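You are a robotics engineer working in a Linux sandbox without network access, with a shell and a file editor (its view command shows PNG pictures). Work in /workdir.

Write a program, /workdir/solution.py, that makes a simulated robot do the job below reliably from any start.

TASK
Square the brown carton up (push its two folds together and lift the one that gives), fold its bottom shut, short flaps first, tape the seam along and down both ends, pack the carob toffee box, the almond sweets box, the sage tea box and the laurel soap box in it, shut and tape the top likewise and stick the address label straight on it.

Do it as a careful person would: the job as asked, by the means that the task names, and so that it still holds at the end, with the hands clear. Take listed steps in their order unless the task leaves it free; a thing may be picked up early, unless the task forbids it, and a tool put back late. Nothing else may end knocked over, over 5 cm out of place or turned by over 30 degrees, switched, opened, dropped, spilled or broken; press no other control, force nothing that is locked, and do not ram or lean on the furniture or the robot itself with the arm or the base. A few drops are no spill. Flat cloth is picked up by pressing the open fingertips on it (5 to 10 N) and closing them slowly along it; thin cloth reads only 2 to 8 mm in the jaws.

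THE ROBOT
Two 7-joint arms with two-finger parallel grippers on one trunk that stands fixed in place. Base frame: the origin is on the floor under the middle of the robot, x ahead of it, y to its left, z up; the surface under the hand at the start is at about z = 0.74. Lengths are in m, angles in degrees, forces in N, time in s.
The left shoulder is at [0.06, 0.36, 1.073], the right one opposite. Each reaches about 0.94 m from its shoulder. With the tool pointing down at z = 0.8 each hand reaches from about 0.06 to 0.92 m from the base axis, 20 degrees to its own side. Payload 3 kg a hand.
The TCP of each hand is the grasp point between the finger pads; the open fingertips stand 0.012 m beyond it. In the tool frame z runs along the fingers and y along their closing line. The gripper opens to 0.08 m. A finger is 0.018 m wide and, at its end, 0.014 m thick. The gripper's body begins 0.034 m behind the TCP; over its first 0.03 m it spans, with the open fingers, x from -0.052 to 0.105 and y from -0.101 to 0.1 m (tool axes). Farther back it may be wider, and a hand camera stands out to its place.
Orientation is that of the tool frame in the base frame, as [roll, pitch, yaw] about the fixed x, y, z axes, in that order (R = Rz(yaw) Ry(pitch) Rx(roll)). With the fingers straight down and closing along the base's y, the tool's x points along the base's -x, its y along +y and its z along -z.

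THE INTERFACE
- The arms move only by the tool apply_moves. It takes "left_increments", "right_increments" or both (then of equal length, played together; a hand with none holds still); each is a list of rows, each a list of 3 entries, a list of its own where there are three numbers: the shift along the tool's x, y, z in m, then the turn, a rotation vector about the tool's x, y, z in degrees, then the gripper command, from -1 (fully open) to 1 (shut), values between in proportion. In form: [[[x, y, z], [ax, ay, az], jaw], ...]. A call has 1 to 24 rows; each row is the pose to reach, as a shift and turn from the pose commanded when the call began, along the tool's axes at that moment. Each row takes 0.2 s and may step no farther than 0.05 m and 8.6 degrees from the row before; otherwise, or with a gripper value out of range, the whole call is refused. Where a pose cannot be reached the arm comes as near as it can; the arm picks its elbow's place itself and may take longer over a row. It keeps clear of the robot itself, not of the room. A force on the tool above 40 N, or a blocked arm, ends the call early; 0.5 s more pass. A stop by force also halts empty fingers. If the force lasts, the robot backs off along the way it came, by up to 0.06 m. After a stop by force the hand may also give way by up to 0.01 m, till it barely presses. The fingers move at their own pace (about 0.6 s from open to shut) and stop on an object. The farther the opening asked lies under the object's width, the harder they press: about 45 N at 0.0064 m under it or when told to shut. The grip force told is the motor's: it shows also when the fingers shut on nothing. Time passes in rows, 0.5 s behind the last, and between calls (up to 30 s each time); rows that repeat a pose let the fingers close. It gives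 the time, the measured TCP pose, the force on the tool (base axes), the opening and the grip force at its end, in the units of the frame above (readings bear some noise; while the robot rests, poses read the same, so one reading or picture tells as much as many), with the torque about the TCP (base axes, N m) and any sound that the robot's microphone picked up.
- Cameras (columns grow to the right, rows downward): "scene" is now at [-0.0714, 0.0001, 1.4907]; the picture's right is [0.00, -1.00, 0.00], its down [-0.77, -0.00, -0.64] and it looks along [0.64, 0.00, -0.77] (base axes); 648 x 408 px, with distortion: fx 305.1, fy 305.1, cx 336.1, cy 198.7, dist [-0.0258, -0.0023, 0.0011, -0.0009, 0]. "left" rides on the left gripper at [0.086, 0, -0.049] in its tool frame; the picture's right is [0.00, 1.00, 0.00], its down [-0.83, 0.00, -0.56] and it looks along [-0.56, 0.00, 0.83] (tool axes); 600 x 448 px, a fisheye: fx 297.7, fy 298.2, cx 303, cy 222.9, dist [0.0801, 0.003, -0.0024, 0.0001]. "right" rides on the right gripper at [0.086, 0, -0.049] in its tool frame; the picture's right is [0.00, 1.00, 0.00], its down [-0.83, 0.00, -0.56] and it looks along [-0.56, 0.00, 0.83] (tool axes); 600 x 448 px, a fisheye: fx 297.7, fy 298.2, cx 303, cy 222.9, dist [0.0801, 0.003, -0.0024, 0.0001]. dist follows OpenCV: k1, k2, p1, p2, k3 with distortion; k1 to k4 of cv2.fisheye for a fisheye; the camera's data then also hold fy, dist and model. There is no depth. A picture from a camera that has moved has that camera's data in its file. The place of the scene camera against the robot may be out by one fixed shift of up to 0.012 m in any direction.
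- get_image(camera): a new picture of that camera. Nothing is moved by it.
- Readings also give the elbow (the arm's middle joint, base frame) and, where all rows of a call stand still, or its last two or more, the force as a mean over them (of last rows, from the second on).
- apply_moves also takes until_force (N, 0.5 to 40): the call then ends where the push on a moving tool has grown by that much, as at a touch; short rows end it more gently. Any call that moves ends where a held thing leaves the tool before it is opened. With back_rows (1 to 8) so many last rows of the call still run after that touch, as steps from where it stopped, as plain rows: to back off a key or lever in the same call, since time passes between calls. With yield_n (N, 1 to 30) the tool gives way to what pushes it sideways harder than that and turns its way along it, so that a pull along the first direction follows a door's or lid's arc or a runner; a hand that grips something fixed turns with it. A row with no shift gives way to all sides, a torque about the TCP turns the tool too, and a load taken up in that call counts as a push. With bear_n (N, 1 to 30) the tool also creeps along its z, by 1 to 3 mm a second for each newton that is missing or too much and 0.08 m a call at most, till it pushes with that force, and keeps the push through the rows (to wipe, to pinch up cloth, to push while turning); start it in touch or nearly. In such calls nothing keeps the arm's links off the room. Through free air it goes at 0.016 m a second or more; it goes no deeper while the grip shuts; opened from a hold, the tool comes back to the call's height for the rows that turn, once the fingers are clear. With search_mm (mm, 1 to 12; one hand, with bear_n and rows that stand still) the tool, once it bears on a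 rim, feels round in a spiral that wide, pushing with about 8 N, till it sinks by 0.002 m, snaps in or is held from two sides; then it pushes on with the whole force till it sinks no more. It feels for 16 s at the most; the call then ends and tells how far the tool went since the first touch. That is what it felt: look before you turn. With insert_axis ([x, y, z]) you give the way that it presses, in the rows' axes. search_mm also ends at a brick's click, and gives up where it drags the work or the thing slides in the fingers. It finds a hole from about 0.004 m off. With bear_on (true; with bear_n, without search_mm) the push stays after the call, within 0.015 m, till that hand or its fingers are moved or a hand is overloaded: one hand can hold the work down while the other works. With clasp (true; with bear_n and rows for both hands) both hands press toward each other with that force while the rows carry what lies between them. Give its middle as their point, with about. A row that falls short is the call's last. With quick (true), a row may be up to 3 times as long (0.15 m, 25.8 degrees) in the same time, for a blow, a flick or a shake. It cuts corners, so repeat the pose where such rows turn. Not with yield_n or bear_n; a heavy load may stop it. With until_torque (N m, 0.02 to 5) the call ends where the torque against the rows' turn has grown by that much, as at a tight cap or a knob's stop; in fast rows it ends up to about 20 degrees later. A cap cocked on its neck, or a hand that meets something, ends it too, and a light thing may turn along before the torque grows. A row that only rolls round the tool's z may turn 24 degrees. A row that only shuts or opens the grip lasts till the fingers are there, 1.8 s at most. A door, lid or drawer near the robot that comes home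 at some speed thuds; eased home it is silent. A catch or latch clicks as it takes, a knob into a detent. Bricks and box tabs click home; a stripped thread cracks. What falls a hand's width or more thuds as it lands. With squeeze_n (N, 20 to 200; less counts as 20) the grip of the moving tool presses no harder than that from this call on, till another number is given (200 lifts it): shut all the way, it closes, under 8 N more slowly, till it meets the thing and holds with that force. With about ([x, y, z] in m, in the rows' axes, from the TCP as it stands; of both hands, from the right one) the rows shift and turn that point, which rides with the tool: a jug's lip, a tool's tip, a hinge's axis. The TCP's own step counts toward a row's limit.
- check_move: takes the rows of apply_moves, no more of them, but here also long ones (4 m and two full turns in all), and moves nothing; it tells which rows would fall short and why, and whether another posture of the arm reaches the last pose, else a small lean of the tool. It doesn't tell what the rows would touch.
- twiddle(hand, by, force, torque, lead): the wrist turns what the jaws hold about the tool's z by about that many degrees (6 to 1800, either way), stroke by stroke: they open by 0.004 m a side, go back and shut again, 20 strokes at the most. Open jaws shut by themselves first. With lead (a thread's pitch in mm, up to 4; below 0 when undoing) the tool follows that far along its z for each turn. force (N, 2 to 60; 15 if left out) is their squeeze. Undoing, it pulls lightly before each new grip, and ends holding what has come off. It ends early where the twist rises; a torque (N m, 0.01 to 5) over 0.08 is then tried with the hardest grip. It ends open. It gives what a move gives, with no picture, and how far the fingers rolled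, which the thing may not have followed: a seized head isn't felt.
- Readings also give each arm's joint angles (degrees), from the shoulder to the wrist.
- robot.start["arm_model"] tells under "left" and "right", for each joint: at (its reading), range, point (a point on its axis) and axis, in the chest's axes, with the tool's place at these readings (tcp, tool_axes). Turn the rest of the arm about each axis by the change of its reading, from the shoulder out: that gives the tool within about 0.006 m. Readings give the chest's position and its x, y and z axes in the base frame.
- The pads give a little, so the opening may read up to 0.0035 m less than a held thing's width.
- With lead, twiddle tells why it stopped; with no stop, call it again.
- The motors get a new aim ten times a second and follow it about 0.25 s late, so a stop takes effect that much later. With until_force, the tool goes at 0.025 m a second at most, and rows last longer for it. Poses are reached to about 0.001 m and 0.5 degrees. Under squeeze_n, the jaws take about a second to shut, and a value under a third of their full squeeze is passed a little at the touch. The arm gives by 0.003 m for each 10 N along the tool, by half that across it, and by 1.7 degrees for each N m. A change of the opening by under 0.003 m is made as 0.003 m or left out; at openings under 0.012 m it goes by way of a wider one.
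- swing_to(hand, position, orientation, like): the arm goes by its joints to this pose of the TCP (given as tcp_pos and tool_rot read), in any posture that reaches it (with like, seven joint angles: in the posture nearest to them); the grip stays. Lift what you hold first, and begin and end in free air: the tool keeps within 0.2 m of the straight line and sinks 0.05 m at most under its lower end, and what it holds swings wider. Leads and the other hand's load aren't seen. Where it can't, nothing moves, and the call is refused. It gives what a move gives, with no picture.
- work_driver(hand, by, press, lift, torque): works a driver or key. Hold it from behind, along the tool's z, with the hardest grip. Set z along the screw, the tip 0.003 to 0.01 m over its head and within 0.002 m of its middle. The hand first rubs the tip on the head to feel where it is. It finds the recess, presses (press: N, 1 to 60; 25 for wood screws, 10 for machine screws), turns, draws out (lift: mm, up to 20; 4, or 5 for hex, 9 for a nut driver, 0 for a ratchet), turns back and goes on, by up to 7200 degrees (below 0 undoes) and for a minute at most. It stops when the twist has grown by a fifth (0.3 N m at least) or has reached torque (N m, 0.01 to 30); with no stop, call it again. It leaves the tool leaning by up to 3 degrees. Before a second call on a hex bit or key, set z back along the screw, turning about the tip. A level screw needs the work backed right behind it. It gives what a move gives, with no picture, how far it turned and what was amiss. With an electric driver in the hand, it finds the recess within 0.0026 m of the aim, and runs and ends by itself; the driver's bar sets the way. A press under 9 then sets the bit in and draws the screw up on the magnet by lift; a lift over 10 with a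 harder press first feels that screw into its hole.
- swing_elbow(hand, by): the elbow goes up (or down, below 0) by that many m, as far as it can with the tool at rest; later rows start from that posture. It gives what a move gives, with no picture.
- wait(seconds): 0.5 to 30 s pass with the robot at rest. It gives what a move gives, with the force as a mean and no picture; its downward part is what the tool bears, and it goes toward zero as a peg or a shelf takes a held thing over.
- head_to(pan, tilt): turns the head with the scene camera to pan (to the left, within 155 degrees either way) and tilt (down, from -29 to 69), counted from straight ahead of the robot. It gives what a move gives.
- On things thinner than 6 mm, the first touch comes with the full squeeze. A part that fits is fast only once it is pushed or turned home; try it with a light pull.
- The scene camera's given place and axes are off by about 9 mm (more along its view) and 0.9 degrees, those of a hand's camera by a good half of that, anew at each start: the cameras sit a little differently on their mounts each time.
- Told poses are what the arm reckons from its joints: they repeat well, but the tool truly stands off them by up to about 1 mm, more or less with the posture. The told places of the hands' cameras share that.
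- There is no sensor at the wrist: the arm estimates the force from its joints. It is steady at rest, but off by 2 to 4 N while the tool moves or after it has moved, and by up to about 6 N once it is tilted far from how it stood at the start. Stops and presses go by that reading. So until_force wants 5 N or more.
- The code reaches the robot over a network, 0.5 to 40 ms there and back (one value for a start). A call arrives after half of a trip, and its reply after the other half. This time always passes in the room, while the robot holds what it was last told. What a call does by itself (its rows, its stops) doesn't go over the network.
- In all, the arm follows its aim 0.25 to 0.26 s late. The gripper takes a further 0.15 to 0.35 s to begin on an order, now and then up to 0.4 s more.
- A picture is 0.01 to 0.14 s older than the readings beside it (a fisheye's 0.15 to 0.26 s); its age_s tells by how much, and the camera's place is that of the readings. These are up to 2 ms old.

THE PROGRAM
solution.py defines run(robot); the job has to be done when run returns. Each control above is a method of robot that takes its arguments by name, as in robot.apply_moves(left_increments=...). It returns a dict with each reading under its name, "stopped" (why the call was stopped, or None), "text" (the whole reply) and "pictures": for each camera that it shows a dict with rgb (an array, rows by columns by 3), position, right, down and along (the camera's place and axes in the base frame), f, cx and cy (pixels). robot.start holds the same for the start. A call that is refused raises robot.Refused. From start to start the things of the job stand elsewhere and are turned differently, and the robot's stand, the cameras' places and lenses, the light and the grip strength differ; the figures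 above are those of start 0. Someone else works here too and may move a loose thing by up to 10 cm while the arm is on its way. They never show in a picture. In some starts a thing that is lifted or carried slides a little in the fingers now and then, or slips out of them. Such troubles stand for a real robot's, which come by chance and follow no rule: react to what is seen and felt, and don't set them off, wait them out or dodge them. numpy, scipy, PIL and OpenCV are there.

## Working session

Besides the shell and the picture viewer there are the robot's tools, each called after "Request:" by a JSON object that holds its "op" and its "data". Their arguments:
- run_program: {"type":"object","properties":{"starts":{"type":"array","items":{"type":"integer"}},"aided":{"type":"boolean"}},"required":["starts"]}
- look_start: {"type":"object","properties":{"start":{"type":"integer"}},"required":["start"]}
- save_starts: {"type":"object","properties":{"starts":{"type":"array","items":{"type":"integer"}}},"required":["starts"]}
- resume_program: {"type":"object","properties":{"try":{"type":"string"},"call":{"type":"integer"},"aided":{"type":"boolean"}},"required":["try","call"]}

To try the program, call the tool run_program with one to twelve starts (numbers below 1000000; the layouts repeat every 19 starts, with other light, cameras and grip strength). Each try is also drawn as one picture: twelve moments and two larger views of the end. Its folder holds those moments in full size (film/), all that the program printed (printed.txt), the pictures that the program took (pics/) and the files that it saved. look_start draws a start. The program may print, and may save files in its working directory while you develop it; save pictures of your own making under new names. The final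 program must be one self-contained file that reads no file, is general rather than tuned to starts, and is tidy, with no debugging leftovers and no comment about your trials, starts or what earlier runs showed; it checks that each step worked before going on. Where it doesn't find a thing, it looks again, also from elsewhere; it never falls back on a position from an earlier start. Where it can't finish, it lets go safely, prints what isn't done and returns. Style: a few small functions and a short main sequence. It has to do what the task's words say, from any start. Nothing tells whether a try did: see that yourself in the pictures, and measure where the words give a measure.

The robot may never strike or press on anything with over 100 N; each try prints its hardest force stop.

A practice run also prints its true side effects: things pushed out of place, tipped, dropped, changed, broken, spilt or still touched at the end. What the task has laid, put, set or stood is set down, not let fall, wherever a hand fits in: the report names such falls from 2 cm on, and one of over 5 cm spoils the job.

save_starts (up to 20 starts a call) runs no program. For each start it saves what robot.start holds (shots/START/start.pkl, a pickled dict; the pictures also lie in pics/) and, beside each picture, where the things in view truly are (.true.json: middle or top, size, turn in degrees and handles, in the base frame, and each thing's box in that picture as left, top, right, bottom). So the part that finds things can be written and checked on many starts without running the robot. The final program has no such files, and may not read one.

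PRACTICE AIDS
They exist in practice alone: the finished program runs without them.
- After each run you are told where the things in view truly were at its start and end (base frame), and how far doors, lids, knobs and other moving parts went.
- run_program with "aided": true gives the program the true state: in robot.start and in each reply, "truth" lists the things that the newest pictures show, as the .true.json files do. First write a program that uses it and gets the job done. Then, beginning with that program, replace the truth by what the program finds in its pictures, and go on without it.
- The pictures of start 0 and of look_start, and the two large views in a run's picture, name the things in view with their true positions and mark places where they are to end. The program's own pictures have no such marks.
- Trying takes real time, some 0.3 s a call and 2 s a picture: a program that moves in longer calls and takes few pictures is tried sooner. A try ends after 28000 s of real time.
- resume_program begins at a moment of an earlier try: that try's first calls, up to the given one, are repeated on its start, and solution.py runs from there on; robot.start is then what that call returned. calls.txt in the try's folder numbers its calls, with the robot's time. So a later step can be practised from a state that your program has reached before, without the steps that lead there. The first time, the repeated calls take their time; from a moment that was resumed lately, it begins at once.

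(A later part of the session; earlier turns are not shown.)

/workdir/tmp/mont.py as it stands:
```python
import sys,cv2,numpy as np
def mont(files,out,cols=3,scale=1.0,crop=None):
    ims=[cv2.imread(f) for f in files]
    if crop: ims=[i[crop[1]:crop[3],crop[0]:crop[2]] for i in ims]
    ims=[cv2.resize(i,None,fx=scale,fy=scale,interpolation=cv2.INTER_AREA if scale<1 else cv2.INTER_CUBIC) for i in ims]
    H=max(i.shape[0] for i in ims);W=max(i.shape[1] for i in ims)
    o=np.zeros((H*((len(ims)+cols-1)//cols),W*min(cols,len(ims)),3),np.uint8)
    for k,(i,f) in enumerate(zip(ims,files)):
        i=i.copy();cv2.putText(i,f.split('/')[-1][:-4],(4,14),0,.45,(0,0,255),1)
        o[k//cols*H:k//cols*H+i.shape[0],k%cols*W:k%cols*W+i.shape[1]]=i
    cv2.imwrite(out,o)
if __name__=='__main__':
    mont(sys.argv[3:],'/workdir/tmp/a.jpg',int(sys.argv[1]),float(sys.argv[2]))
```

View /workdir/tmp/b.jpg

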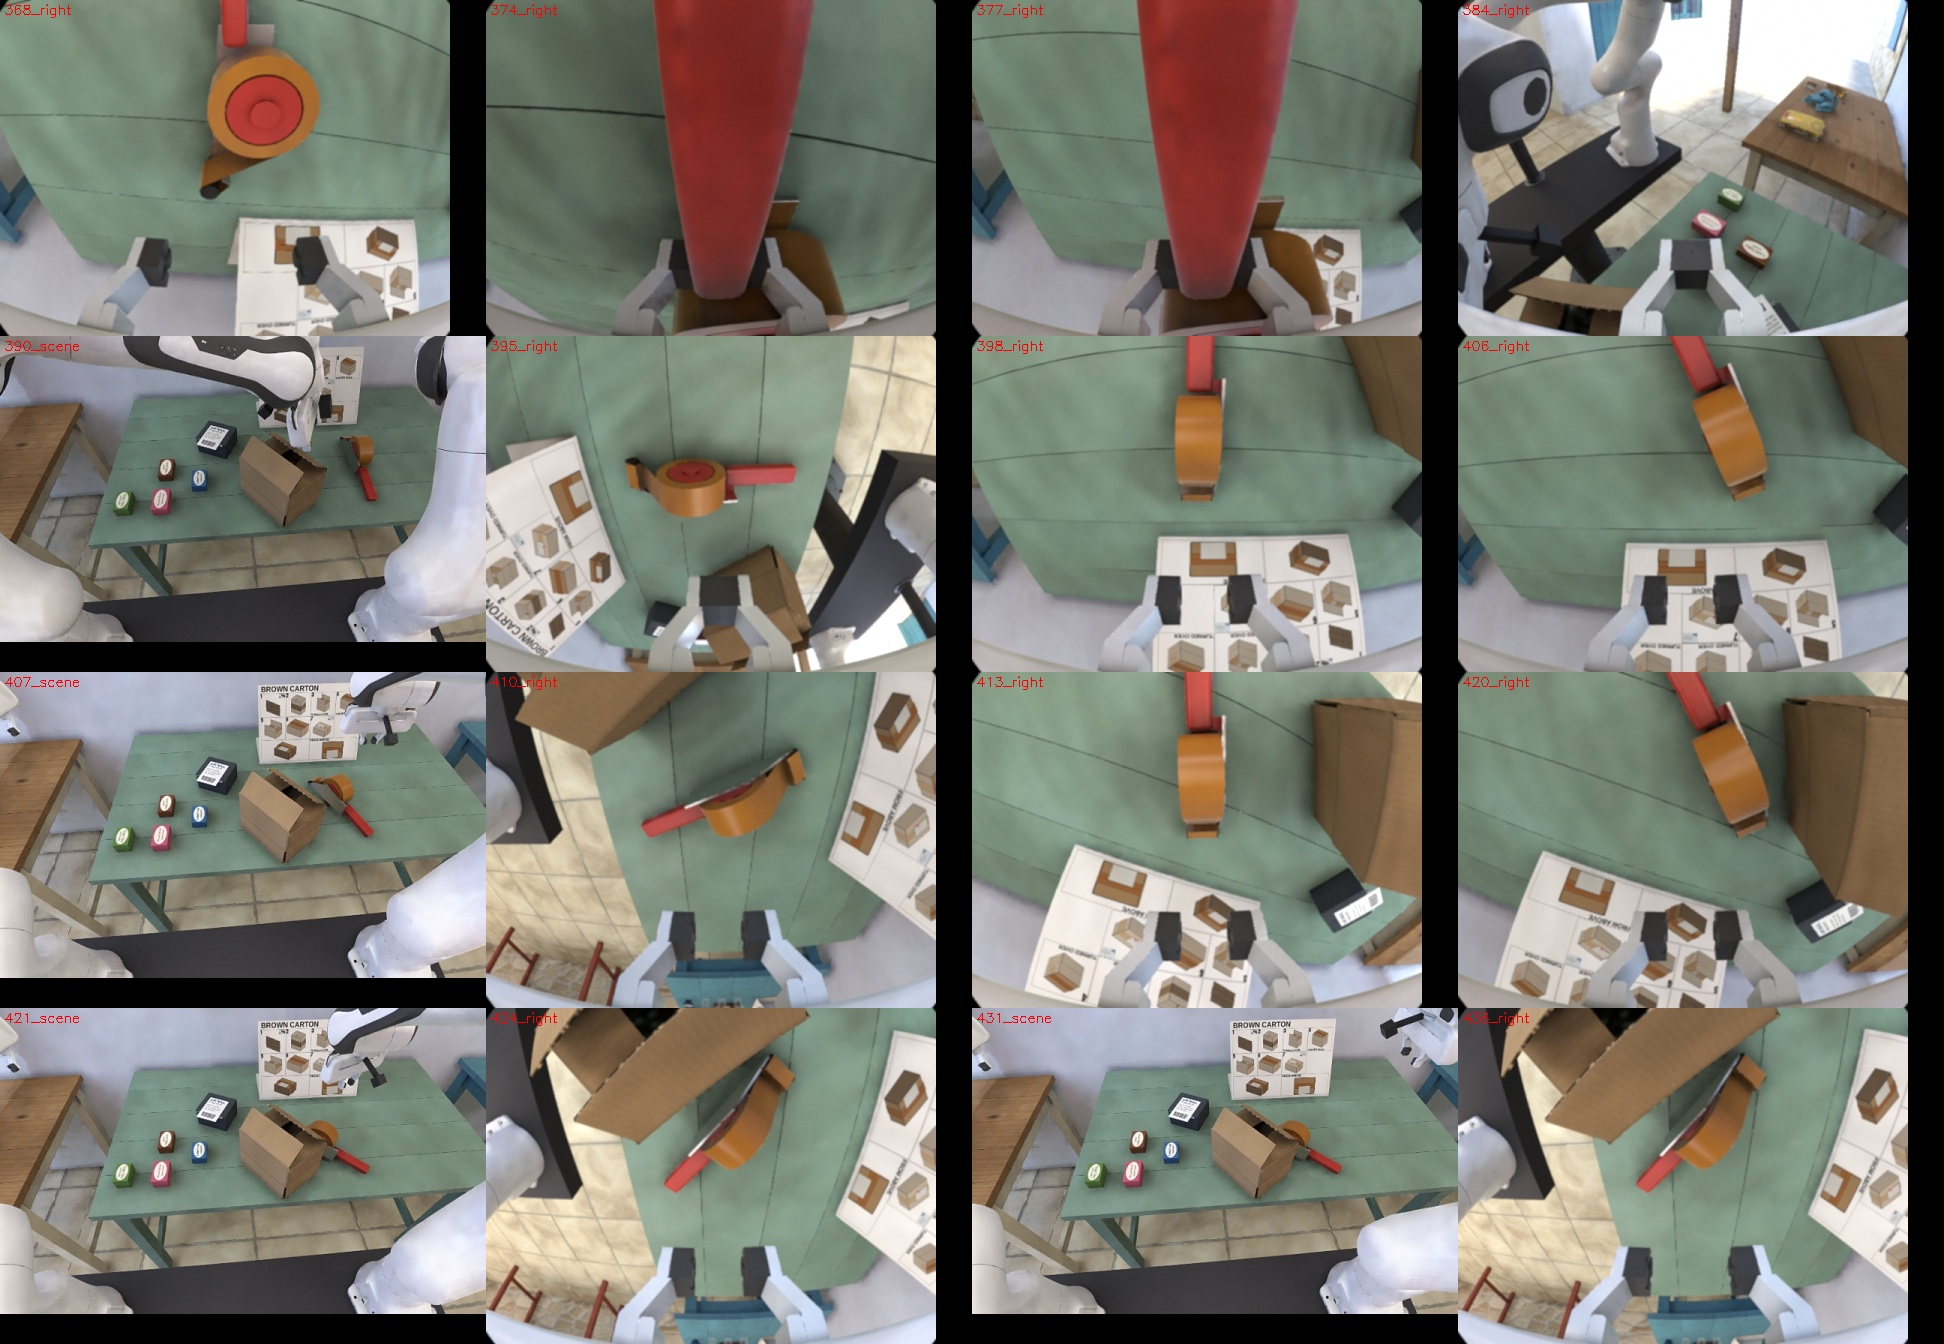

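```bash
cd /workdir && sed -n 330,487p src/job.py; grep -n "def " src/strokes.py src/layout.py
```

```text
        return "rip" in self.arms.heard

    def lay(self):
        height = self.C[2, 3]
        self.play("near", "before")
        check(self.press(-X, "up"), "the tape does not stick")
        self.play("rim")
        self.feel(0.004 * Z, lambda: self.push(-X) < 3.5, 0.008)
        self.play("onto")
        self.feel(0.003 * Z, lambda: self.push(-X) < 4.5, 0.021)
        self.rest = self.senses()
        self.feel(-0.0015 * Z, lambda: self.push(Z) > 6, 0.0115)
        longer = self.C[2, 3] - height
        self.C, self.grip = hovering(self.C, -longer), pose(-longer * X) @ self.grip
        self.play("start", "along", "over")
        down = self.press(X, "down")
        self.play("cut", "away")
        check(down, "the tape does not go down the end")

    def leave(self):
        """Takes the gun off the carton, outward first if it is beside that."""
        s, _, h = placed(np.linalg.inv(self.C), self.roller())
        out = shifted(self.arms.aimed["right"], 0.03 * np.sign(s) * (abs(s) > LONG) * self.C[:3, 0])
        if h < 0.08:
            self.arms.glide("right", SLOW, out, hovering(out, 0.1 - h))


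def right_gun(scene):
    """Lays a tape gun that has fallen the right way up, where there is room to take it."""
    def look(hands):
        seen = find_gun(scene.view("right"))
        if seen is not None and close(seen, places["tape gun"], 0.1, 45):
            scene.note("tape gun", seen)

    arms, places = scene.arms, scene.places
    arms.withdraw()
    for _ in range(5):
        arms.ready(*overlooking(places["tape gun"]))
        scene.find("tape gun", scene.view("right"))
        remedy = choose_remedy(arms, scene.table, places["tape gun"])
        if not remedy:
            break
        scene.approach(lambda: [remedy(places["tape gun"])], ["tape gun"], look)
        arms.blocks.pop("tape gun")
        arms.play(remedy(places["tape gun"]), squeeze_n=20)
        arms.settle()
        scene.find("tape gun", scene.view("right"))
    check(places["tape gun"][2, 2] > 0.5, "the tape gun cannot be laid the right way up")


def take_gun(scene):
    arms = scene.arms
    if "tape gun" not in arms.blocks or scene.places["tape gun"][2, 2] < 0.5:
        scene.find("tape gun")
    G = scene.places["tape gun"]
    if G[2, 2] < 0.5 or not close(G, scene.homes.get("tape gun", G), 0.03, 15):
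        right_gun(scene)
    scene.at_thing("tape gun", lambda: [taking_gun(scene.places["tape gun"])])
    steps = taking_gun(scene.places["tape gun"])
    arms.play(steps[:-2], squeeze_n=200)
    check(0.018 < arms.width("right") < 0.026, "the tape gun is not in the hand")
    scene.hold("tape gun", "right", handle_distances(scene.view("right")))
    scene.homes.setdefault("tape gun", scene.places["tape gun"])
    arms.play(steps[-2:])
    scene.look_at_grip()


def tape(scene):
    shove_back(scene)
    take_gun(scene)
    scene.at_carton(lambda: [sum(taping(rim(scene), scene.lean).values(), [])])
    strip = Strip(scene.arms, rim(scene), scene.lean)
    try:
        strip.lay()
    finally:
        strip.leave()
    scene.expect(scene.carton, (scene.shape, SHUT), (scene.shape, FOLDED))
    scene.arms.settle()
    scene.look()
    scene.seek("tape on the seam", partial(find_strip, C=rim(scene)), scene.view("scene"))
    scene.expect(scene.carton, (scene.shape, SHUT))


def return_gun(scene):
    if not scene.held:
        scene.find("tape gun")
        if close(scene.places["tape gun"], scene.homes["tape gun"], 0.045, 25):
            return
        take_gun(scene)
    put_on_table(scene)


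def stow_gun(scene):
    """The tape gun is not needed again, so the job goes on even if it cannot be put back."""
    try:
        insist(return_gun, scene)
    except GivenUp:
        print("Not done: return gun")
        let_go(scene)


def pack_box(scene, name, end, under):
    def course():
        goal = at_level(scene.carton, max(0.8, TABLE + 0.01 + under + BOXES[name][2])) @ pose([end * 0.043, 0, 0], aim(-Z, -end * X))
        return lowering(scene.holder or "left", goal, CARRY)

    if name not in scene.arms.blocks:
        scene.find(name)
    if (np.abs(placed(np.linalg.inv(scene.carton), scene.places[name][:3, 3])[:2]) < [LONG, WIDE]).all():
        return scene.arms.blocks.pop(name)
    free_box(scene, name)
    take_box(scene, name, course()[-1]["left"])
    set_down(scene, scene.at_carton(lambda: [course()]), 0.062, CARRY, 25)


def pack(scene):
    scene.arms.withdraw()
    scene.needed, stacks = scene.needed[:0], {1: 0, -1: 0}
    for name, end in zip(BOXES, (1, 1, -1, -1)):
        insist(pack_box, scene, name, end, stacks[end])
        stacks[end] += BOXES[name][2]


def recentre(scene):
    if not close(scene.carton, scene.bench, 0.025, 8):
        slide_carton(scene, scene.bench)


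def take_label(scene):
    arms = scene.arms
    grips = label_grips(arms, scene.carton, 0.02)
    if not grips:
        shove(scene, scene.bench @ level(0, 0, 0, 6))
        grips = label_grips(arms, scene.carton, 0.005)
    check(grips, "the hands cannot bring the label to the carton")
    grip = grips[scene.at_thing("label", lambda: [peeling(scene.places["label"], grip) for grip in grips])]
    arms.play(peeling(scene.places["label"], grip), squeeze_n=20)
    scene.hold("address label", "left", grip)


def stick_label(scene):
    if not scene.held:
        take_label(scene)
    scene.arms.play(scene.at_carton(lambda: [sticking(F, scene.grip) for F in label_spots(scene.carton)]))
    scene.hold()
    scene.arms.settle()


def inspect_label(scene):
    def stuck(view):
        return next((L for L in (match_label(view, F) for F in label_spots(scene.carton)) if L is not None), None)

    scene.look()
    check(gap(scene.seek("label", stuck, scene.view("right")), scene.carton)[1] < 6, "the label does not sit straight on the carton")


STEPS = [look_around, choose_places, lay_out, ready_boxes, square_up, splay, fold_short_flaps, fold_long_flaps, tape, return_gun,
         turn_over, splay, pack, recentre, fold_short_flaps, fold_long_flaps, tape, stow_gun, stick_label, inspect_label]
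src/strokes.py:8:def way(hand, pace, *poses, jaw=None, until=None):
src/strokes.py:13:def both(stroke, *given):
src/strokes.py:18:def joined(one, other):
src/strokes.py:22:def leaning(C, point, out, tilt, edge=0):
src/strokes.py:28:def hovering(T, high):
src/strokes.py:32:def grasping(hand, T, jaw):
src/strokes.py:36:def box_grips(B):
src/strokes.py:40:def nudging(hand, B, size, side, distance, yaw, lean):
src/strokes.py:42:    def tips(s, back=0):
src/strokes.py:49:def lifting(hand, T, height):
src/strokes.py:53:def lowering(hand, T, height):
src/strokes.py:57:def releasing(hand, T, jaw, height):
src/strokes.py:61:def dragging(hand, F, G, askew=0):
src/strokes.py:71:def backing(F, tilt, back=0.0, height=0.0):
src/strokes.py:76:def free_fold(angle, push, height):
src/strokes.py:80:def opening(F):
src/strokes.py:82:    def step(pace, angle, push, tilt, back=0.0, height=0.0):
src/strokes.py:91:def straddling(F, angle, push, press, tilt=15, width=0.04):
src/strokes.py:100:def overbending(F, angle):
src/strokes.py:113:def rolling_over(hand, A, B, half, lean, tilt=35):
src/strokes.py:115:    def clasp(F, lean, spare, lift):
src/strokes.py:126:def knob_at(hand, F, lean=0, spare=-0.002, lift=0):
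src/strokes.py:133:def clasping(hand, A, lean):
src/strokes.py:138:def unclasping(hand, B, lean):
src/strokes.py:142:def tipping(hand, A, edge, lever, lean):
src/strokes.py:150:def shoving(hand, A, B):
src/strokes.py:155:def on_long_flap(hand, C, angle, inside, radius=0.056):
src/strokes.py:163:def splaying(hand, C):
src/strokes.py:169:def creasing(hand, C, jaw=0.07):
src/strokes.py:179:def short_folding(hand, C, dip):
src/strokes.py:187:def long_folding(C, last=96):
src/strokes.py:189:    def sweep(hand):
src/strokes.py:208:def taking_gun(G):
src/strokes.py:215:def overlooking(G):
src/strokes.py:220:def toppling(G, side):
src/strokes.py:222:    def tips(out, height):
src/strokes.py:230:def pushing(G, push):
src/strokes.py:239:def sliding(G, goal, grip):
src/strokes.py:246:def on_nose(G, rise):
src/strokes.py:251:def righting(G, goal):
src/strokes.py:254:    def grip(swivel, along=-0.13):
src/strokes.py:266:def gunning(C, grip, pace, *places):
src/strokes.py:272:def taping(C, lean, grip=GRIP):
src/strokes.py:274:    def left(pace, s, *places):
src/strokes.py:294:def carrying(hand, C, goal, square=90):
src/strokes.py:296:    def pinch(share, height=0.053):
src/strokes.py:308:def slanted(F, grip, *places):
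src/strokes.py:313:def peeling(L, grip):
src/strokes.py:320:def sticking(F, grip):
src/strokes.py:322:    def tips(s, h):
src/strokes.py:325:    def dab(s):
src/strokes.py:335:def label_spots(C):
src/layout.py:3:def blocks_of(name, T):
src/layout.py:16:def block_around(F, solids):
src/layout.py:21:def thinned(balls):
src/layout.py:25:def swept(steps, load=HAND_BALLS):
src/layout.py:35:def crust(shapes):
src/layout.py:43:def standing_up(F, square=80):
src/layout.py:48:def turning_over(C, W, quarter):
src/layout.py:54:def opening_courses(F, W):
src/layout.py:58:def closing_courses(W):
src/layout.py:63:def taping_courses(W, lean):
src/layout.py:67:def opening_zone():
src/layout.py:74:def closing_zone():
src/layout.py:82:def taping_zone(lean):
src/layout.py:86:def flat_zone(route):
src/layout.py:93:def room_for(zone, F, blocks):
src/layout.py:99:def footing(table, F, length, width):
src/layout.py:104:def first_workable(options, worth, works, what=None):
src/layout.py:113:def reachable(arms, courses, load=HAND_BALLS):
src/layout.py:121:def label_grips(arms, C, spare):
src/layout.py:127:def fixtures(arms):
src/layout.py:131:def blocks_without(arms, *names):
src/layout.py:135:def choose_bench(arms, table, places, wanted):
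src/layout.py:141:    def worth(option):
src/layout.py:147:    def room_at(W):
src/layout.py:151:    def works(option):
src/layout.py:155:    def works_well(option):
src/layout.py:164:def choose_opening(arms, table, flat, bench):
src/layout.py:168:    def worth(F):
src/layout.py:178:def drags(F, G):
src/layout.py:182:def choose_route(arms, table, flat, goal):
src/layout.py:186:    def through(*stops):
src/layout.py:189:    def worth(route):
src/layout.py:194:    def works(route):
src/layout.py:202:def low_down(balls):
src/layout.py:206:def needed_room(route, bench):
src/layout.py:213:def ease(arms, hand, B):
src/layout.py:218:def handy(arms, B):
src/layout.py:222:def leeway(name, B, needed, bench):
src/layout.py:228:def choose_parking(arms, table, name, hands, needed, bench):
src/layout.py:242:def grip_room(others, B):
src/layout.py:247:def freedom(arms, name, B):
src/layout.py:252:def nudges(arms, name, B, push):
src/layout.py:258:def choose_nudge(arms, table, name, B):
src/layout.py:264:    def gain(side, distance):
src/layout.py:269:    def worth(push):
src/layout.py:278:def choose_aside(arms, table, C, B, wanted):
src/layout.py:283:    def worth(W):
src/layout.py:292:def choose_bed(arms, table, G):
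src/layout.py:297:    def worth(goal):
src/layout.py:308:def choose_slide(arms, table, G):
src/layout.py:312:    def worth(option):
src/layout.py:319:    def works(option):
src/layout.py:329:def choose_push(arms, table, G):
src/layout.py:334:    def gain(heading, distance=0.08):
src/layout.py:338:    def room(push):
src/layout.py:346:def choose_remedy(arms, table, G):
src/layout.py:348:    def able(steps, margin=0):
```

```bash
cd /workdir && P=runs/129_start166/pics; python3 tmp/mont.py 4 0.75 $P/610_right.png $P/611_left.png $P/612_scene.png $P/708_right.png $P/709_left.png $P/710_scene.png $P/761_left.png $P/762_scene.png $P/778_left.png $P/789_right.png $P/790_left.png $P/812_left.png; cp tmp/a.jpg tmp/b.jpg; awk '$2>880 && $2<1130' runs/129_start166/calls.txt | awk '{printf "%s:%s:%s ",$1,$2,substr($4,1,3)}'
```

```text
567:880.1:app 568:885.4:app 569:890.8:app 570:896.1:app 571:897.2:wai 572:897.2:get 573:897.3:get 574:897.3:get 575:899.8:app 576:901.5:app 577:904.4:app 578:905.5:app 579:906.3:app 580:907.0:app 581:907.7:app 582:908.4:app 583:909.1:app 584:909.8:app 585:910.5:app 586:911.2:app 587:912.0:app 588:912.7:app 589:913.4:app 590:914.1:app 591:916.0:app 592:917.1:app 593:918.0:app 594:918.9:app 595:919.6:app 596:920.6:app 597:922.3:app 598:923.0:app 599:923.7:app 600:924.4:app 601:925.1:app 602:926.4:app 603:930.1:app 604:934.5:app 605:939.0:app 606:940.7:app 607:942.0:app 608:947.3:app 609:949.8:app 610:950.5:app 611:951.2:app 612:952.0:app 613:952.7:app 614:953.4:app 615:954.1:app 616:954.8:app 617:955.5:app 618:956.2:app 619:957.0:app 620:957.7:app 621:958.4:app 622:959.1:app 623:959.8:app 624:960.5:app 625:961.2:app 626:961.9:app 627:962.6:app 628:963.4:app 629:964.1:app 630:964.8:app 631:968.5:app 632:971.2:app 633:972.3:app 634:973.3:wai 635:979.0:app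 636:984.3:app 637:986.6:app 638:987.6:wai 639:990.5:app 640:993.2:app 641:994.3:app 642:995.8:app 643:997.1:app 644:998.2:wai 645:998.2:get 646:1003.3:app 647:1006.0:app 648:1008.1:app 649:1009.1:wai 650:1009.1:get 651:1010.5:app 652:1011.6:app 653:1014.4:app 654:1016.5:app 655:1017.6:app 656:1017.6:get 657:1019.2:app 658:1021.9:app 659:1021.9:get 660:1028.7:app 661:1034.0:app 662:1036.5:app 663:1041.8:app 664:1047.1:app 665:1052.5:app 666:1053.5:wai 667:1053.5:get 668:1053.5:get 669:1053.6:get 670:1056.1:app 671:1057.8:app 672:1060.7:app 673:1061.8:app 674:1062.5:app 675:1063.4:app 676:1064.1:app 677:1064.8:app 678:1065.5:app 679:1066.2:app 680:1066.9:app 681:1067.7:app 682:1068.4:app 683:1069.1:app 684:1071.0:app 685:1072.1:app 686:1073.0:app 687:1073.9:app 688:1074.6:app 689:1075.5:app 690:1077.3:app 691:1078.0:app 692:1078.7:app 693:1079.4:app 694:1080.1:app 695:1080.8:app 696:1082.1:app 697:1085.8:app 698:1090.2:app 699:1094.7:app 700:1096.4:app 701:1097.7:app 702:1103.0:app 703:1105.5:app 704:1106.2:app 705:1107.1:app 706:1107.8:app 707:1108.5:app 708:1109.2:app 709:1109.9:app 710:1110.7:app 711:1111.4:app 712:1112.1:app 713:1112.8:app 714:1115.1:app 715:1118.7:app 716:1122.0:app 717:1124.3:app 718:1125.4:wai 719:1125.4:get 720:1125.4:get 721:1125.9:get 
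```

View /workdir/tmp/b.jpg

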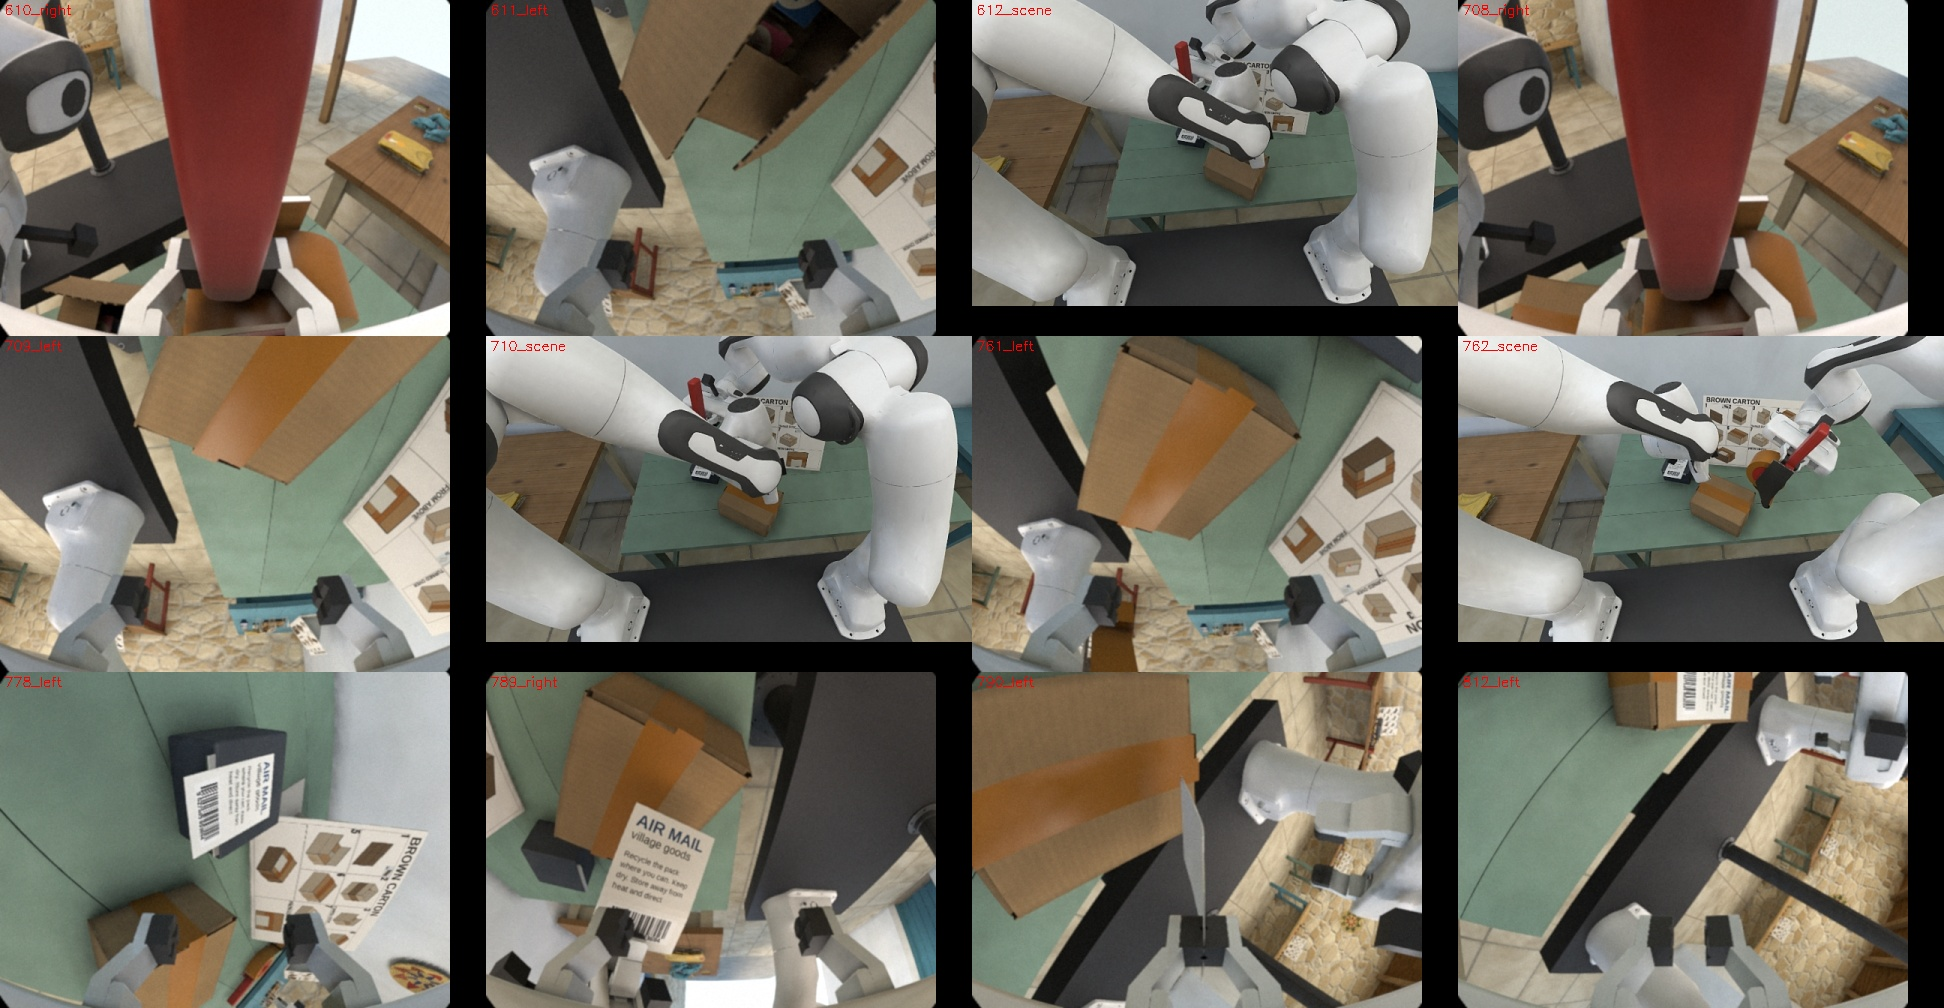

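```bash
cd /workdir && sed -n 1,60p src/strokes.py; sed -n 205,293p src/strokes.py; sed -n 1,42p src/layout.py; sed -n 93,134p src/layout.py; sed -n 290,358p src/layout.py
```

```text
FAST, BRISK, EASY, SLOW, CREEP = 0.04, 0.025, 0.015, 0.008, 0.004
TOUCH, PRESS = 9, 14
CARRY = 0.97


def way(hand, pace, *poses, jaw=None, until=None):
    """Steps of one hand; the pace is in m a row, and they may end early at a force: a touch is a mishap, a press is wanted."""
    return [{hand: T, "pace": pace, "jaws": {} if jaw is None else {hand: jaw}, "until": until} for T in poses]


def both(stroke, *given):
    """Steps of a stroke that the two hands make together."""
    return joined(*(stroke(hand, *given) for hand in HANDS))


def joined(one, other):
    return [{**a, **b, "jaws": {**a["jaws"], **b["jaws"]}} for a, b in zip(one, other)]


def leaning(C, point, out, tilt, edge=0):
    """Fingertips at a point of a frame, the wrist leaning toward the camera's side."""
    R = aim(-Z * np.cos(np.radians(tilt)) - out * np.sin(np.radians(tilt)), out)
    return C @ tool_at(point, R, (edge, 0, TIP))


def hovering(T, high):
    return shifted(T, high * Z)


def grasping(hand, T, jaw):
    return way(hand, FAST, hovering(T, 0.09), jaw=jaw) + way(hand, EASY, hovering(T, 0.05)) + way(hand, 0.005, T, until=TOUCH) + way(hand, CREEP, T, jaw=0)


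def box_grips(B):
    return [B @ pose(0.001 * Z, aim(-Z, sign * X)) for sign in (1, -1)]


def nudging(hand, B, size, side, distance, yaw, lean):
    """The shut fingertips go down beside a box and push it away from that side."""
    def tips(s, back=0):
        return leaning(B @ level(0, 0, 0, 90 * side), [s - size[side % 2] / 2 - TIP, 0, -0.012], turn(Z, yaw)[:, 0], -lean) @ pose(-back * Z)

    return (way(hand, FAST, tips(-0.016, 0.11), jaw=0) + way(hand, EASY, tips(-0.016, 0.04)) + way(hand, 0.005, tips(-0.016), until=TOUCH)
            + way(hand, SLOW, tips(distance), tips(distance - 0.016)) + way(hand, EASY, tips(distance - 0.016, 0.11)))


def lifting(hand, T, height):
    return way(hand, 0.01, hovering(T, 0.04)) + way(hand, BRISK, hovering(T, height - T[2, 3]))


def lowering(hand, T, height):
    return way(hand, BRISK, hovering(T, height - T[2, 3]), hovering(T, 0.04)) + way(hand, CREEP, T)


def releasing(hand, T, jaw, height):
    return way(hand, EASY, T, jaw=jaw) + way(hand, 0.012, hovering(T, 0.05)) + way(hand, BRISK, hovering(T, height - T[2, 3]))


ARMED_BALLS = np.vstack([HAND_BALLS, moved(GUN_BALLS, np.linalg.inv(GRIP))])


def taking_gun(G):
    """The right hand looks at the tape gun from above, then takes its handle with a fingertip up against the roll, which braces the grip."""
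    above, behind, braced = (G @ pose(shift) @ GRIP for shift in ([0.06, 0, 0.17], -0.011 * X, 0.004 * X))
    return (way("right", FAST, above, jaw=0.06) + grasping("right", behind, 0.06)[:3] + way("right", 0.002, braced, jaw=0.03)
            + way("right", CREEP, braced, jaw=0) + lifting("right", braced, 0.97))


def overlooking(G):
    """Courses that each end with the right hand's camera over the tape gun."""
    return [way("right", FAST, pose([*G[:2, 3], 1.06] + 0.08 * side, aim(-Z, side))) for side in (-X, Y, X, -Y)]


def toppling(G, side):
    """The right fingers push over the tape gun that stands on its edge."""
    def tips(out, height):
        return at_level(pose(placed(G, [0.037, 0, side * out]), aim(-Z, -G[:3, 0])), TABLE + TIP + height)

    return (way("right", FAST, tips(0, 0.27), jaw=0.022) + way("right", EASY, tips(0.075, 0.14))
            + way("right", 0.005, tips(0.075, 0.084), tips(0.045, 0.084), tips(0, 0.105), tips(-0.035, 0.11), until=TOUCH)
            + way("right", EASY, tips(-0.035, 0.25)))


def pushing(G, push):
    """The right fingertips push the fallen tape gun along by its roll; a push has a heading, and a yaw and lean of the hand."""
    return nudging("right", level(*placed(G, [0.037, 0.009, 0])[:2], TABLE + 0.05, push[0]), [0.106], 0, 0.08, *push[1:])


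SLIDING_GRIPS = [pose([along, 0, 0.005], turn(Y, -tilt) @ aim(-Z, side * X))
                 for along, tilt, side in ((-0.05, 0, 1), (-0.05, 0, -1), (-0.12, 0, 1), (-0.12, 0, -1), (-0.12, 30, 1), (-0.08, -22, -1))]


def sliding(G, goal, grip):
    """The right hand takes the tape gun by its handle, whichever side is up, and slides it over the table."""
    track = [level(*placed(F, -0.017 * Y), bearing(F[:, 0])) @ grip for F in [G, *leg(G, goal, 4)]]
    return (way("right", FAST, hovering(track[0], 0.22), jaw=0.06) + grasping("right", track[0], 0.06)
            + way("right", SLOW, *(hovering(T, 0.002) for T in track)) + releasing("right", track[-1], 0.06, 1.0))


def on_nose(G, rise):
    """The tape gun with its handle raised from where it lies."""
    return G @ turned(np.eye(4), [0.15, 0, -0.029], Y, rise)


def righting(G, goal):
    """The right hand lifts the upturned tape gun by the end of its handle, which swivels between the fingers,
    turns it round, stands it on its nose and lays it down the right way up."""
    def grip(swivel, along=-0.13):
        return pose([along, -0.017, 0], turn(Y, -swivel) @ aim(-Z, X))

    taken, leaned = hovering(G @ grip(180, -0.121), -0.006), on_nose(goal, 65) @ grip(120)
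    up, hanging = at_level(taken, 1.07), at_level(shifted(leaned, 0.06 * goal[:3, 0]), 1.07)
    yaw = (bearing(goal[:, 0]) - bearing(G[:, 0]) + 90) % 360 - 270
    across = [pose(blend(up, hanging, share)[:3, 3], turn(Z, share * yaw) @ up[:3, :3]) for share in (0.33, 0.67, 1)]
    down = [on_nose(goal, rise) @ grip(swivel) for rise, swivel in ((57, 108), (45, 90), (30, 70), (15, 50), (1, 30))]
    return (way("right", FAST, shifted(taken, 0.04 * G[:3, 0] + 0.22 * Z), jaw=0.06) + grasping("right", taken, 0.06) + way("right", SLOW, up)
            + way("right", EASY, *across, hanging, hovering(hanging, -0.03)) + way("right", 0.006, leaned, *down) + releasing("right", down[-1], 0.06, 0.95))


def gunning(C, grip, pace, *places):
    """Steps with the gun's roller at places (along the seam, above it, forward lean of the handle)."""
    spins = [turn(Y, lean) @ np.column_stack([-Z, -X, Y]) for _, _, lean in places]
    return way("right", pace, *(C @ pose([s, 0, h] - R @ ROLLER, R) @ grip for (s, h, _), R in zip(places, spins)))


def taping(C, lean, grip=GRIP):
    """The stages of laying a strip up one end, along the seam and down the other end, while the left hand holds the carton."""
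    def left(pace, s, *places):
        return way("left", pace, *(leaning(C, [s, n, h], turn(Z, 30) @ -X, 18, FINGER) for n, h in places), jaw=0.08)

    roll = partial(gunning, C, grip)
    return dict(
        near=left(EASY, 0.065, (-0.008, 0.12), (-0.008, 0.02)) + left(0.005, 0.065, (-0.004, -0.006))
        + roll(EASY, (-0.145, 0.1, 0), (-0.145, -0.01, 0), (-0.14, -0.044, 0)),
        before=roll(CREEP, (-0.13, -0.044, 0)),
        up=roll(0.003, (-0.11, -0.024, 0)),
        rim=roll(0.006, (-0.11, -0.008, 0)),
        onto=roll(0.006, (-0.11, 0.019, 0), (-0.103, 0.022, 0), (-0.092, 0.021, 0)),
        start=roll(0.006, (-0.07, 0.0105, 0)),
        along=left(BRISK, 0.065, (-0.004, 0.02), (-0.2, 0.05)) + roll(0.01, (0.085, 0.0105, 10)),
        over=left(FAST, -0.065, (-0.2, 0.06), (-0.05, 0.05)) + left(EASY, -0.065, (0, 0.03), (0, 0.01)) + left(CREEP, -0.065, (0, -0.005))
        + roll(0.006, (0.1, 0.01, 30), (0.112, 0.015, 48), (0.122, 0.003, lean), (0.123, -0.012, lean)) + roll(CREEP, (0.121, -0.012, lean)),
        down=roll(0.003, (0.108, -0.037, lean)),
        cut=roll(CREEP, (0.11, -0.047, 56), (0.111, -0.047, 47), (0.113, -0.047, 40)),
        away=roll(EASY, (0.14, -0.045, 38), (0.15, 0.1, 20)) + left(EASY, -0.065, (0, 0.12)))




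def blocks_of(name, T):
    """Blocks (pose and half sizes) that wrap a thing."""
    if name in BOXES:
        parts = [([0, 0, -BOXES[name][2] / 2], np.array(BOXES[name]) / 2)]
    elif name == "label":
        parts = [([0.026, 0, -0.0375], [0.06, 0.06, 0.0375]), ([0, 0, 0], [0.057, 0.038, 0.001])]
    elif name == "tape gun":
        parts = [([0.037, 0.009, 0], [0.05, 0.05, 0.029]), ([0.115, -0.035, 0], [0.04, 0.027, 0.029]), ([-0.08, -0.017, 0], [0.06, 0.012, 0.018])]
    else:
        return [(T @ pose([0.068, 0, 0.133], turn(Y, 27)), np.array([0.003, 0.21, 0.15]))]
    return [(T @ pose(middle), np.array(half)) for middle, half in parts]


def block_around(F, solids):
    corners = placed(np.linalg.inv(F), solids.reshape(-1, 3))
    return F @ pose((corners.max(0) + corners.min(0)) / 2), np.ptp(corners, axis=0) / 2


def thinned(balls):
    return balls[np.unique(np.round(balls / 0.015), axis=0, return_index=True)[1]]


def swept(steps, load=HAND_BALLS):
    """Balls that wrap the hands and wrists all along a course; the load is the right hand's."""
    balls = []
    for hand in HANDS:
        path = [step[hand] for step in steps if hand in step]
        poses = np.array([T for A, B in zip(path[:1] + path, path) for T in leg(A, B, 1 + int(gap(A, B)[0] / 0.02))]).reshape(-1, 4, 4)
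        balls.append(carried(np.vstack([WRIST_BALLS, load if hand == "right" else HAND_BALLS]), poses[:, :3, 3], poses[:, :3, :3]).reshape(-1, 4))
    return thinned(np.vstack(balls))


def crust(shapes):
    """Small balls all over the panels of some shapes of the carton."""
    solids = np.concatenate(shapes)
    shares = np.stack(np.meshgrid(np.linspace(0, 1, 9), [0.5], np.linspace(0, 1, 4)), -1).reshape(-1, 3)
    points = (solids[:, :1] + shares @ (solids[:, [4, 2, 1]] - solids[:, :1])).reshape(-1, 3)
    return thinned(np.column_stack([points, np.full(len(points), 0.004)]))


def room_for(zone, F, blocks):
    """The least distance between some blocks and a zone that is given about a frame on the table."""
    back = np.linalg.inv(at_level(F, 0))
    return float(clearance(zone, [(back @ place, half) for place, half in blocks]))


def footing(table, F, length, width):
    """How far the corners of a rectangle about a frame are inside the table's edge."""
    return min(inside(table, p) for p in placed(F, (CORNERS[::2] - 0.5) * [length, width, 0]))


def first_workable(options, worth, works, what=None):
    """The best of some options that passes a costly test; there has to be one if its purpose is named."""
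    ranked = sorted(((worth(option), k) for k, option in enumerate(options)), reverse=True)
    for value, k in ranked[:40]:
        if works(options[k]):
            return options[k]
    check(not what, f"there is no room to {what}")


def reachable(arms, courses, load=HAND_BALLS):
    """Whether the arms could follow all of some courses once the boxes are out of the way."""
    before, arms.links["right"].load = arms.links["right"].load, load
    able = all(arms.plan(steps, ("carton", *BOXES), 0.1)[0] > 0 for steps in courses)
    arms.links["right"].load = before
    return able


def label_grips(arms, C, spare):
    """The grips with which the left hand can bring the label to the carton and still have some reach to spare."""
    farther = spare * unit((C[:3, 3] - arms.links["left"].points[1]) * (X + Y))
    return [grip for grip in LABEL_GRIPS if any(reachable(arms, [sticking(shifted(F, farther), grip), sticking(F, grip)]) for F in label_spots(C))]


def fixtures(arms):
    return blocks_without(arms, "carton", *BOXES)


def blocks_without(arms, *names):
    return [block for name, blocks in arms.blocks.items() if name not in names for block in blocks]




def choose_bed(arms, table, G):
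    """The way, if there is one, to lay the upturned tape gun the right way up where it can be taken again."""
    others = blocks_without(arms, "tape gun")
    body = np.vstack([moved(GUN_BALLS, on_nose(np.eye(4), rise)) for rise in range(0, 121, 20)])

    def worth(goal):
        hanging = np.array([[*T[:2, 3], 0.85, 0.05] for T in leg(G @ pose(-0.12 * X), goal @ pose(0.1 * X), 6)])
        room = min(0.08, clearance(moved(body, goal), others)) + min(0.08, clearance(hanging, others))
        borne = min(0.1, *(inside(table, point) for point in placed(goal, GUN_BALLS[:, :3])))
        return room + borne + 0.05 * ease(arms, "right", goal) - 0.02 * gap(goal, G)[0] - 2e-4 * abs(bearing(goal[:, 0]) - 65)

    goals = [level(x, y, GUN_HEIGHT, yaw) for x in np.arange(0.35, 0.76, 0.05) for y in np.arange(-0.8, -0.34, 0.05) for yaw in (-150, -120, 40, 65, 90, 120, 180)]
    goal = first_workable(goals, worth, lambda goal: all(arms.plan(steps, ["tape gun"], 0.2)[0] > 0 for steps in (righting(G, goal), taking_gun(goal))))
    return None if goal is None else partial(righting, goal=goal)


def choose_slide(arms, table, G):
    """The way, if there is one, to slide the fallen tape gun to where there is more room."""
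    others = blocks_without(arms, "tape gun")

    def worth(option):
        goal = option[0]
        passing = min(clearance(moved(GUN_BALLS, F), others) for F in leg(G, goal, 6))
        borne = min(0.1, *(inside(table, point) for point in placed(goal, GUN_BALLS[:, :3])))
        room = min(0.12, clearance(moved(GUN_BALLS, goal), others))
        return 3 * min(0.01, passing) + room + borne + 0.1 * ease(arms, "right", goal @ pose(-0.1 * X)) - 3e-4 * abs(bearing(goal[:, 0]) - 60)

    def works(option):
        return arms.plan(sliding(G, *option), ["tape gun"])[0] > 0

    upside = pose([0, 0, 0], turn(X, 180 * (G[2, 2] < 0)))
    goals = [level(x, y, GUN_HEIGHT, yaw) @ upside for x in (0.45, 0.55, 0.65) for y in (-0.75, -0.65, -0.55) for yaw in range(0, 211, 35)]
    grips = [grip for grip in SLIDING_GRIPS if works((G, grip))]
    option = first_workable(list(product(goals, grips[:2])), worth, works)
    return option and partial(sliding, goal=option[0], grip=option[1])


def choose_push(arms, table, G):
    """The way, if there is one, to push the fallen tape gun into easier reach."""
    others = blocks_without(arms, "tape gun")

    @cache
    def gain(heading, distance=0.08):
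        goal = shifted(G, distance * turn(Z, heading)[:, 0])
        return ease(arms, "right", goal) + min(0.05, clearance(moved(GUN_BALLS, goal), others)) + 2 * min(0.12, inside(table, placed(goal, 0.037 * X)))

    def room(push):
        return clearance(swept(pushing(G, push)[:3], SHUT_BALLS), others + blocks_of("tape gun", G)[1:])

    pushes = [push for push in product(range(0, 360, 20), range(0, 360, 90), (30, 0, -20)) if gain(push[0]) > gain(0, 0) + 0.02 and room(push) > 0.005]
    push = first_workable(pushes, lambda push: gain(push[0]) + 5e-4 * push[2], lambda push: arms.plan(pushing(G, push), ["tape gun"])[0] > 0)
    return push and partial(pushing, push=push)


def choose_remedy(arms, table, G):
    """The next stroke, as a function of its pose, that helps toward taking a fallen tape gun, if there is one."""
    def able(steps, margin=0):
        return arms.plan(steps, ["tape gun"], margin)[0] > 0

    handy_distance = 0.34 < np.hypot(*(G[:2, 3] - arms.links["right"].points[1, :2])) < 0.72
    if not handy_distance and (push := choose_push(arms, table, G)):
        return push
    if G[2, 2] > 0.5:
        return None if able(taking_gun(G), -0.15) else choose_slide(arms, table, G)
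    if G[2, 2] < -0.5:
        return choose_bed(arms, table, G) or choose_slide(arms, table, G)
    return next((partial(toppling, side=side) for side in (1, -1) if able(toppling(G, side))), None)
```

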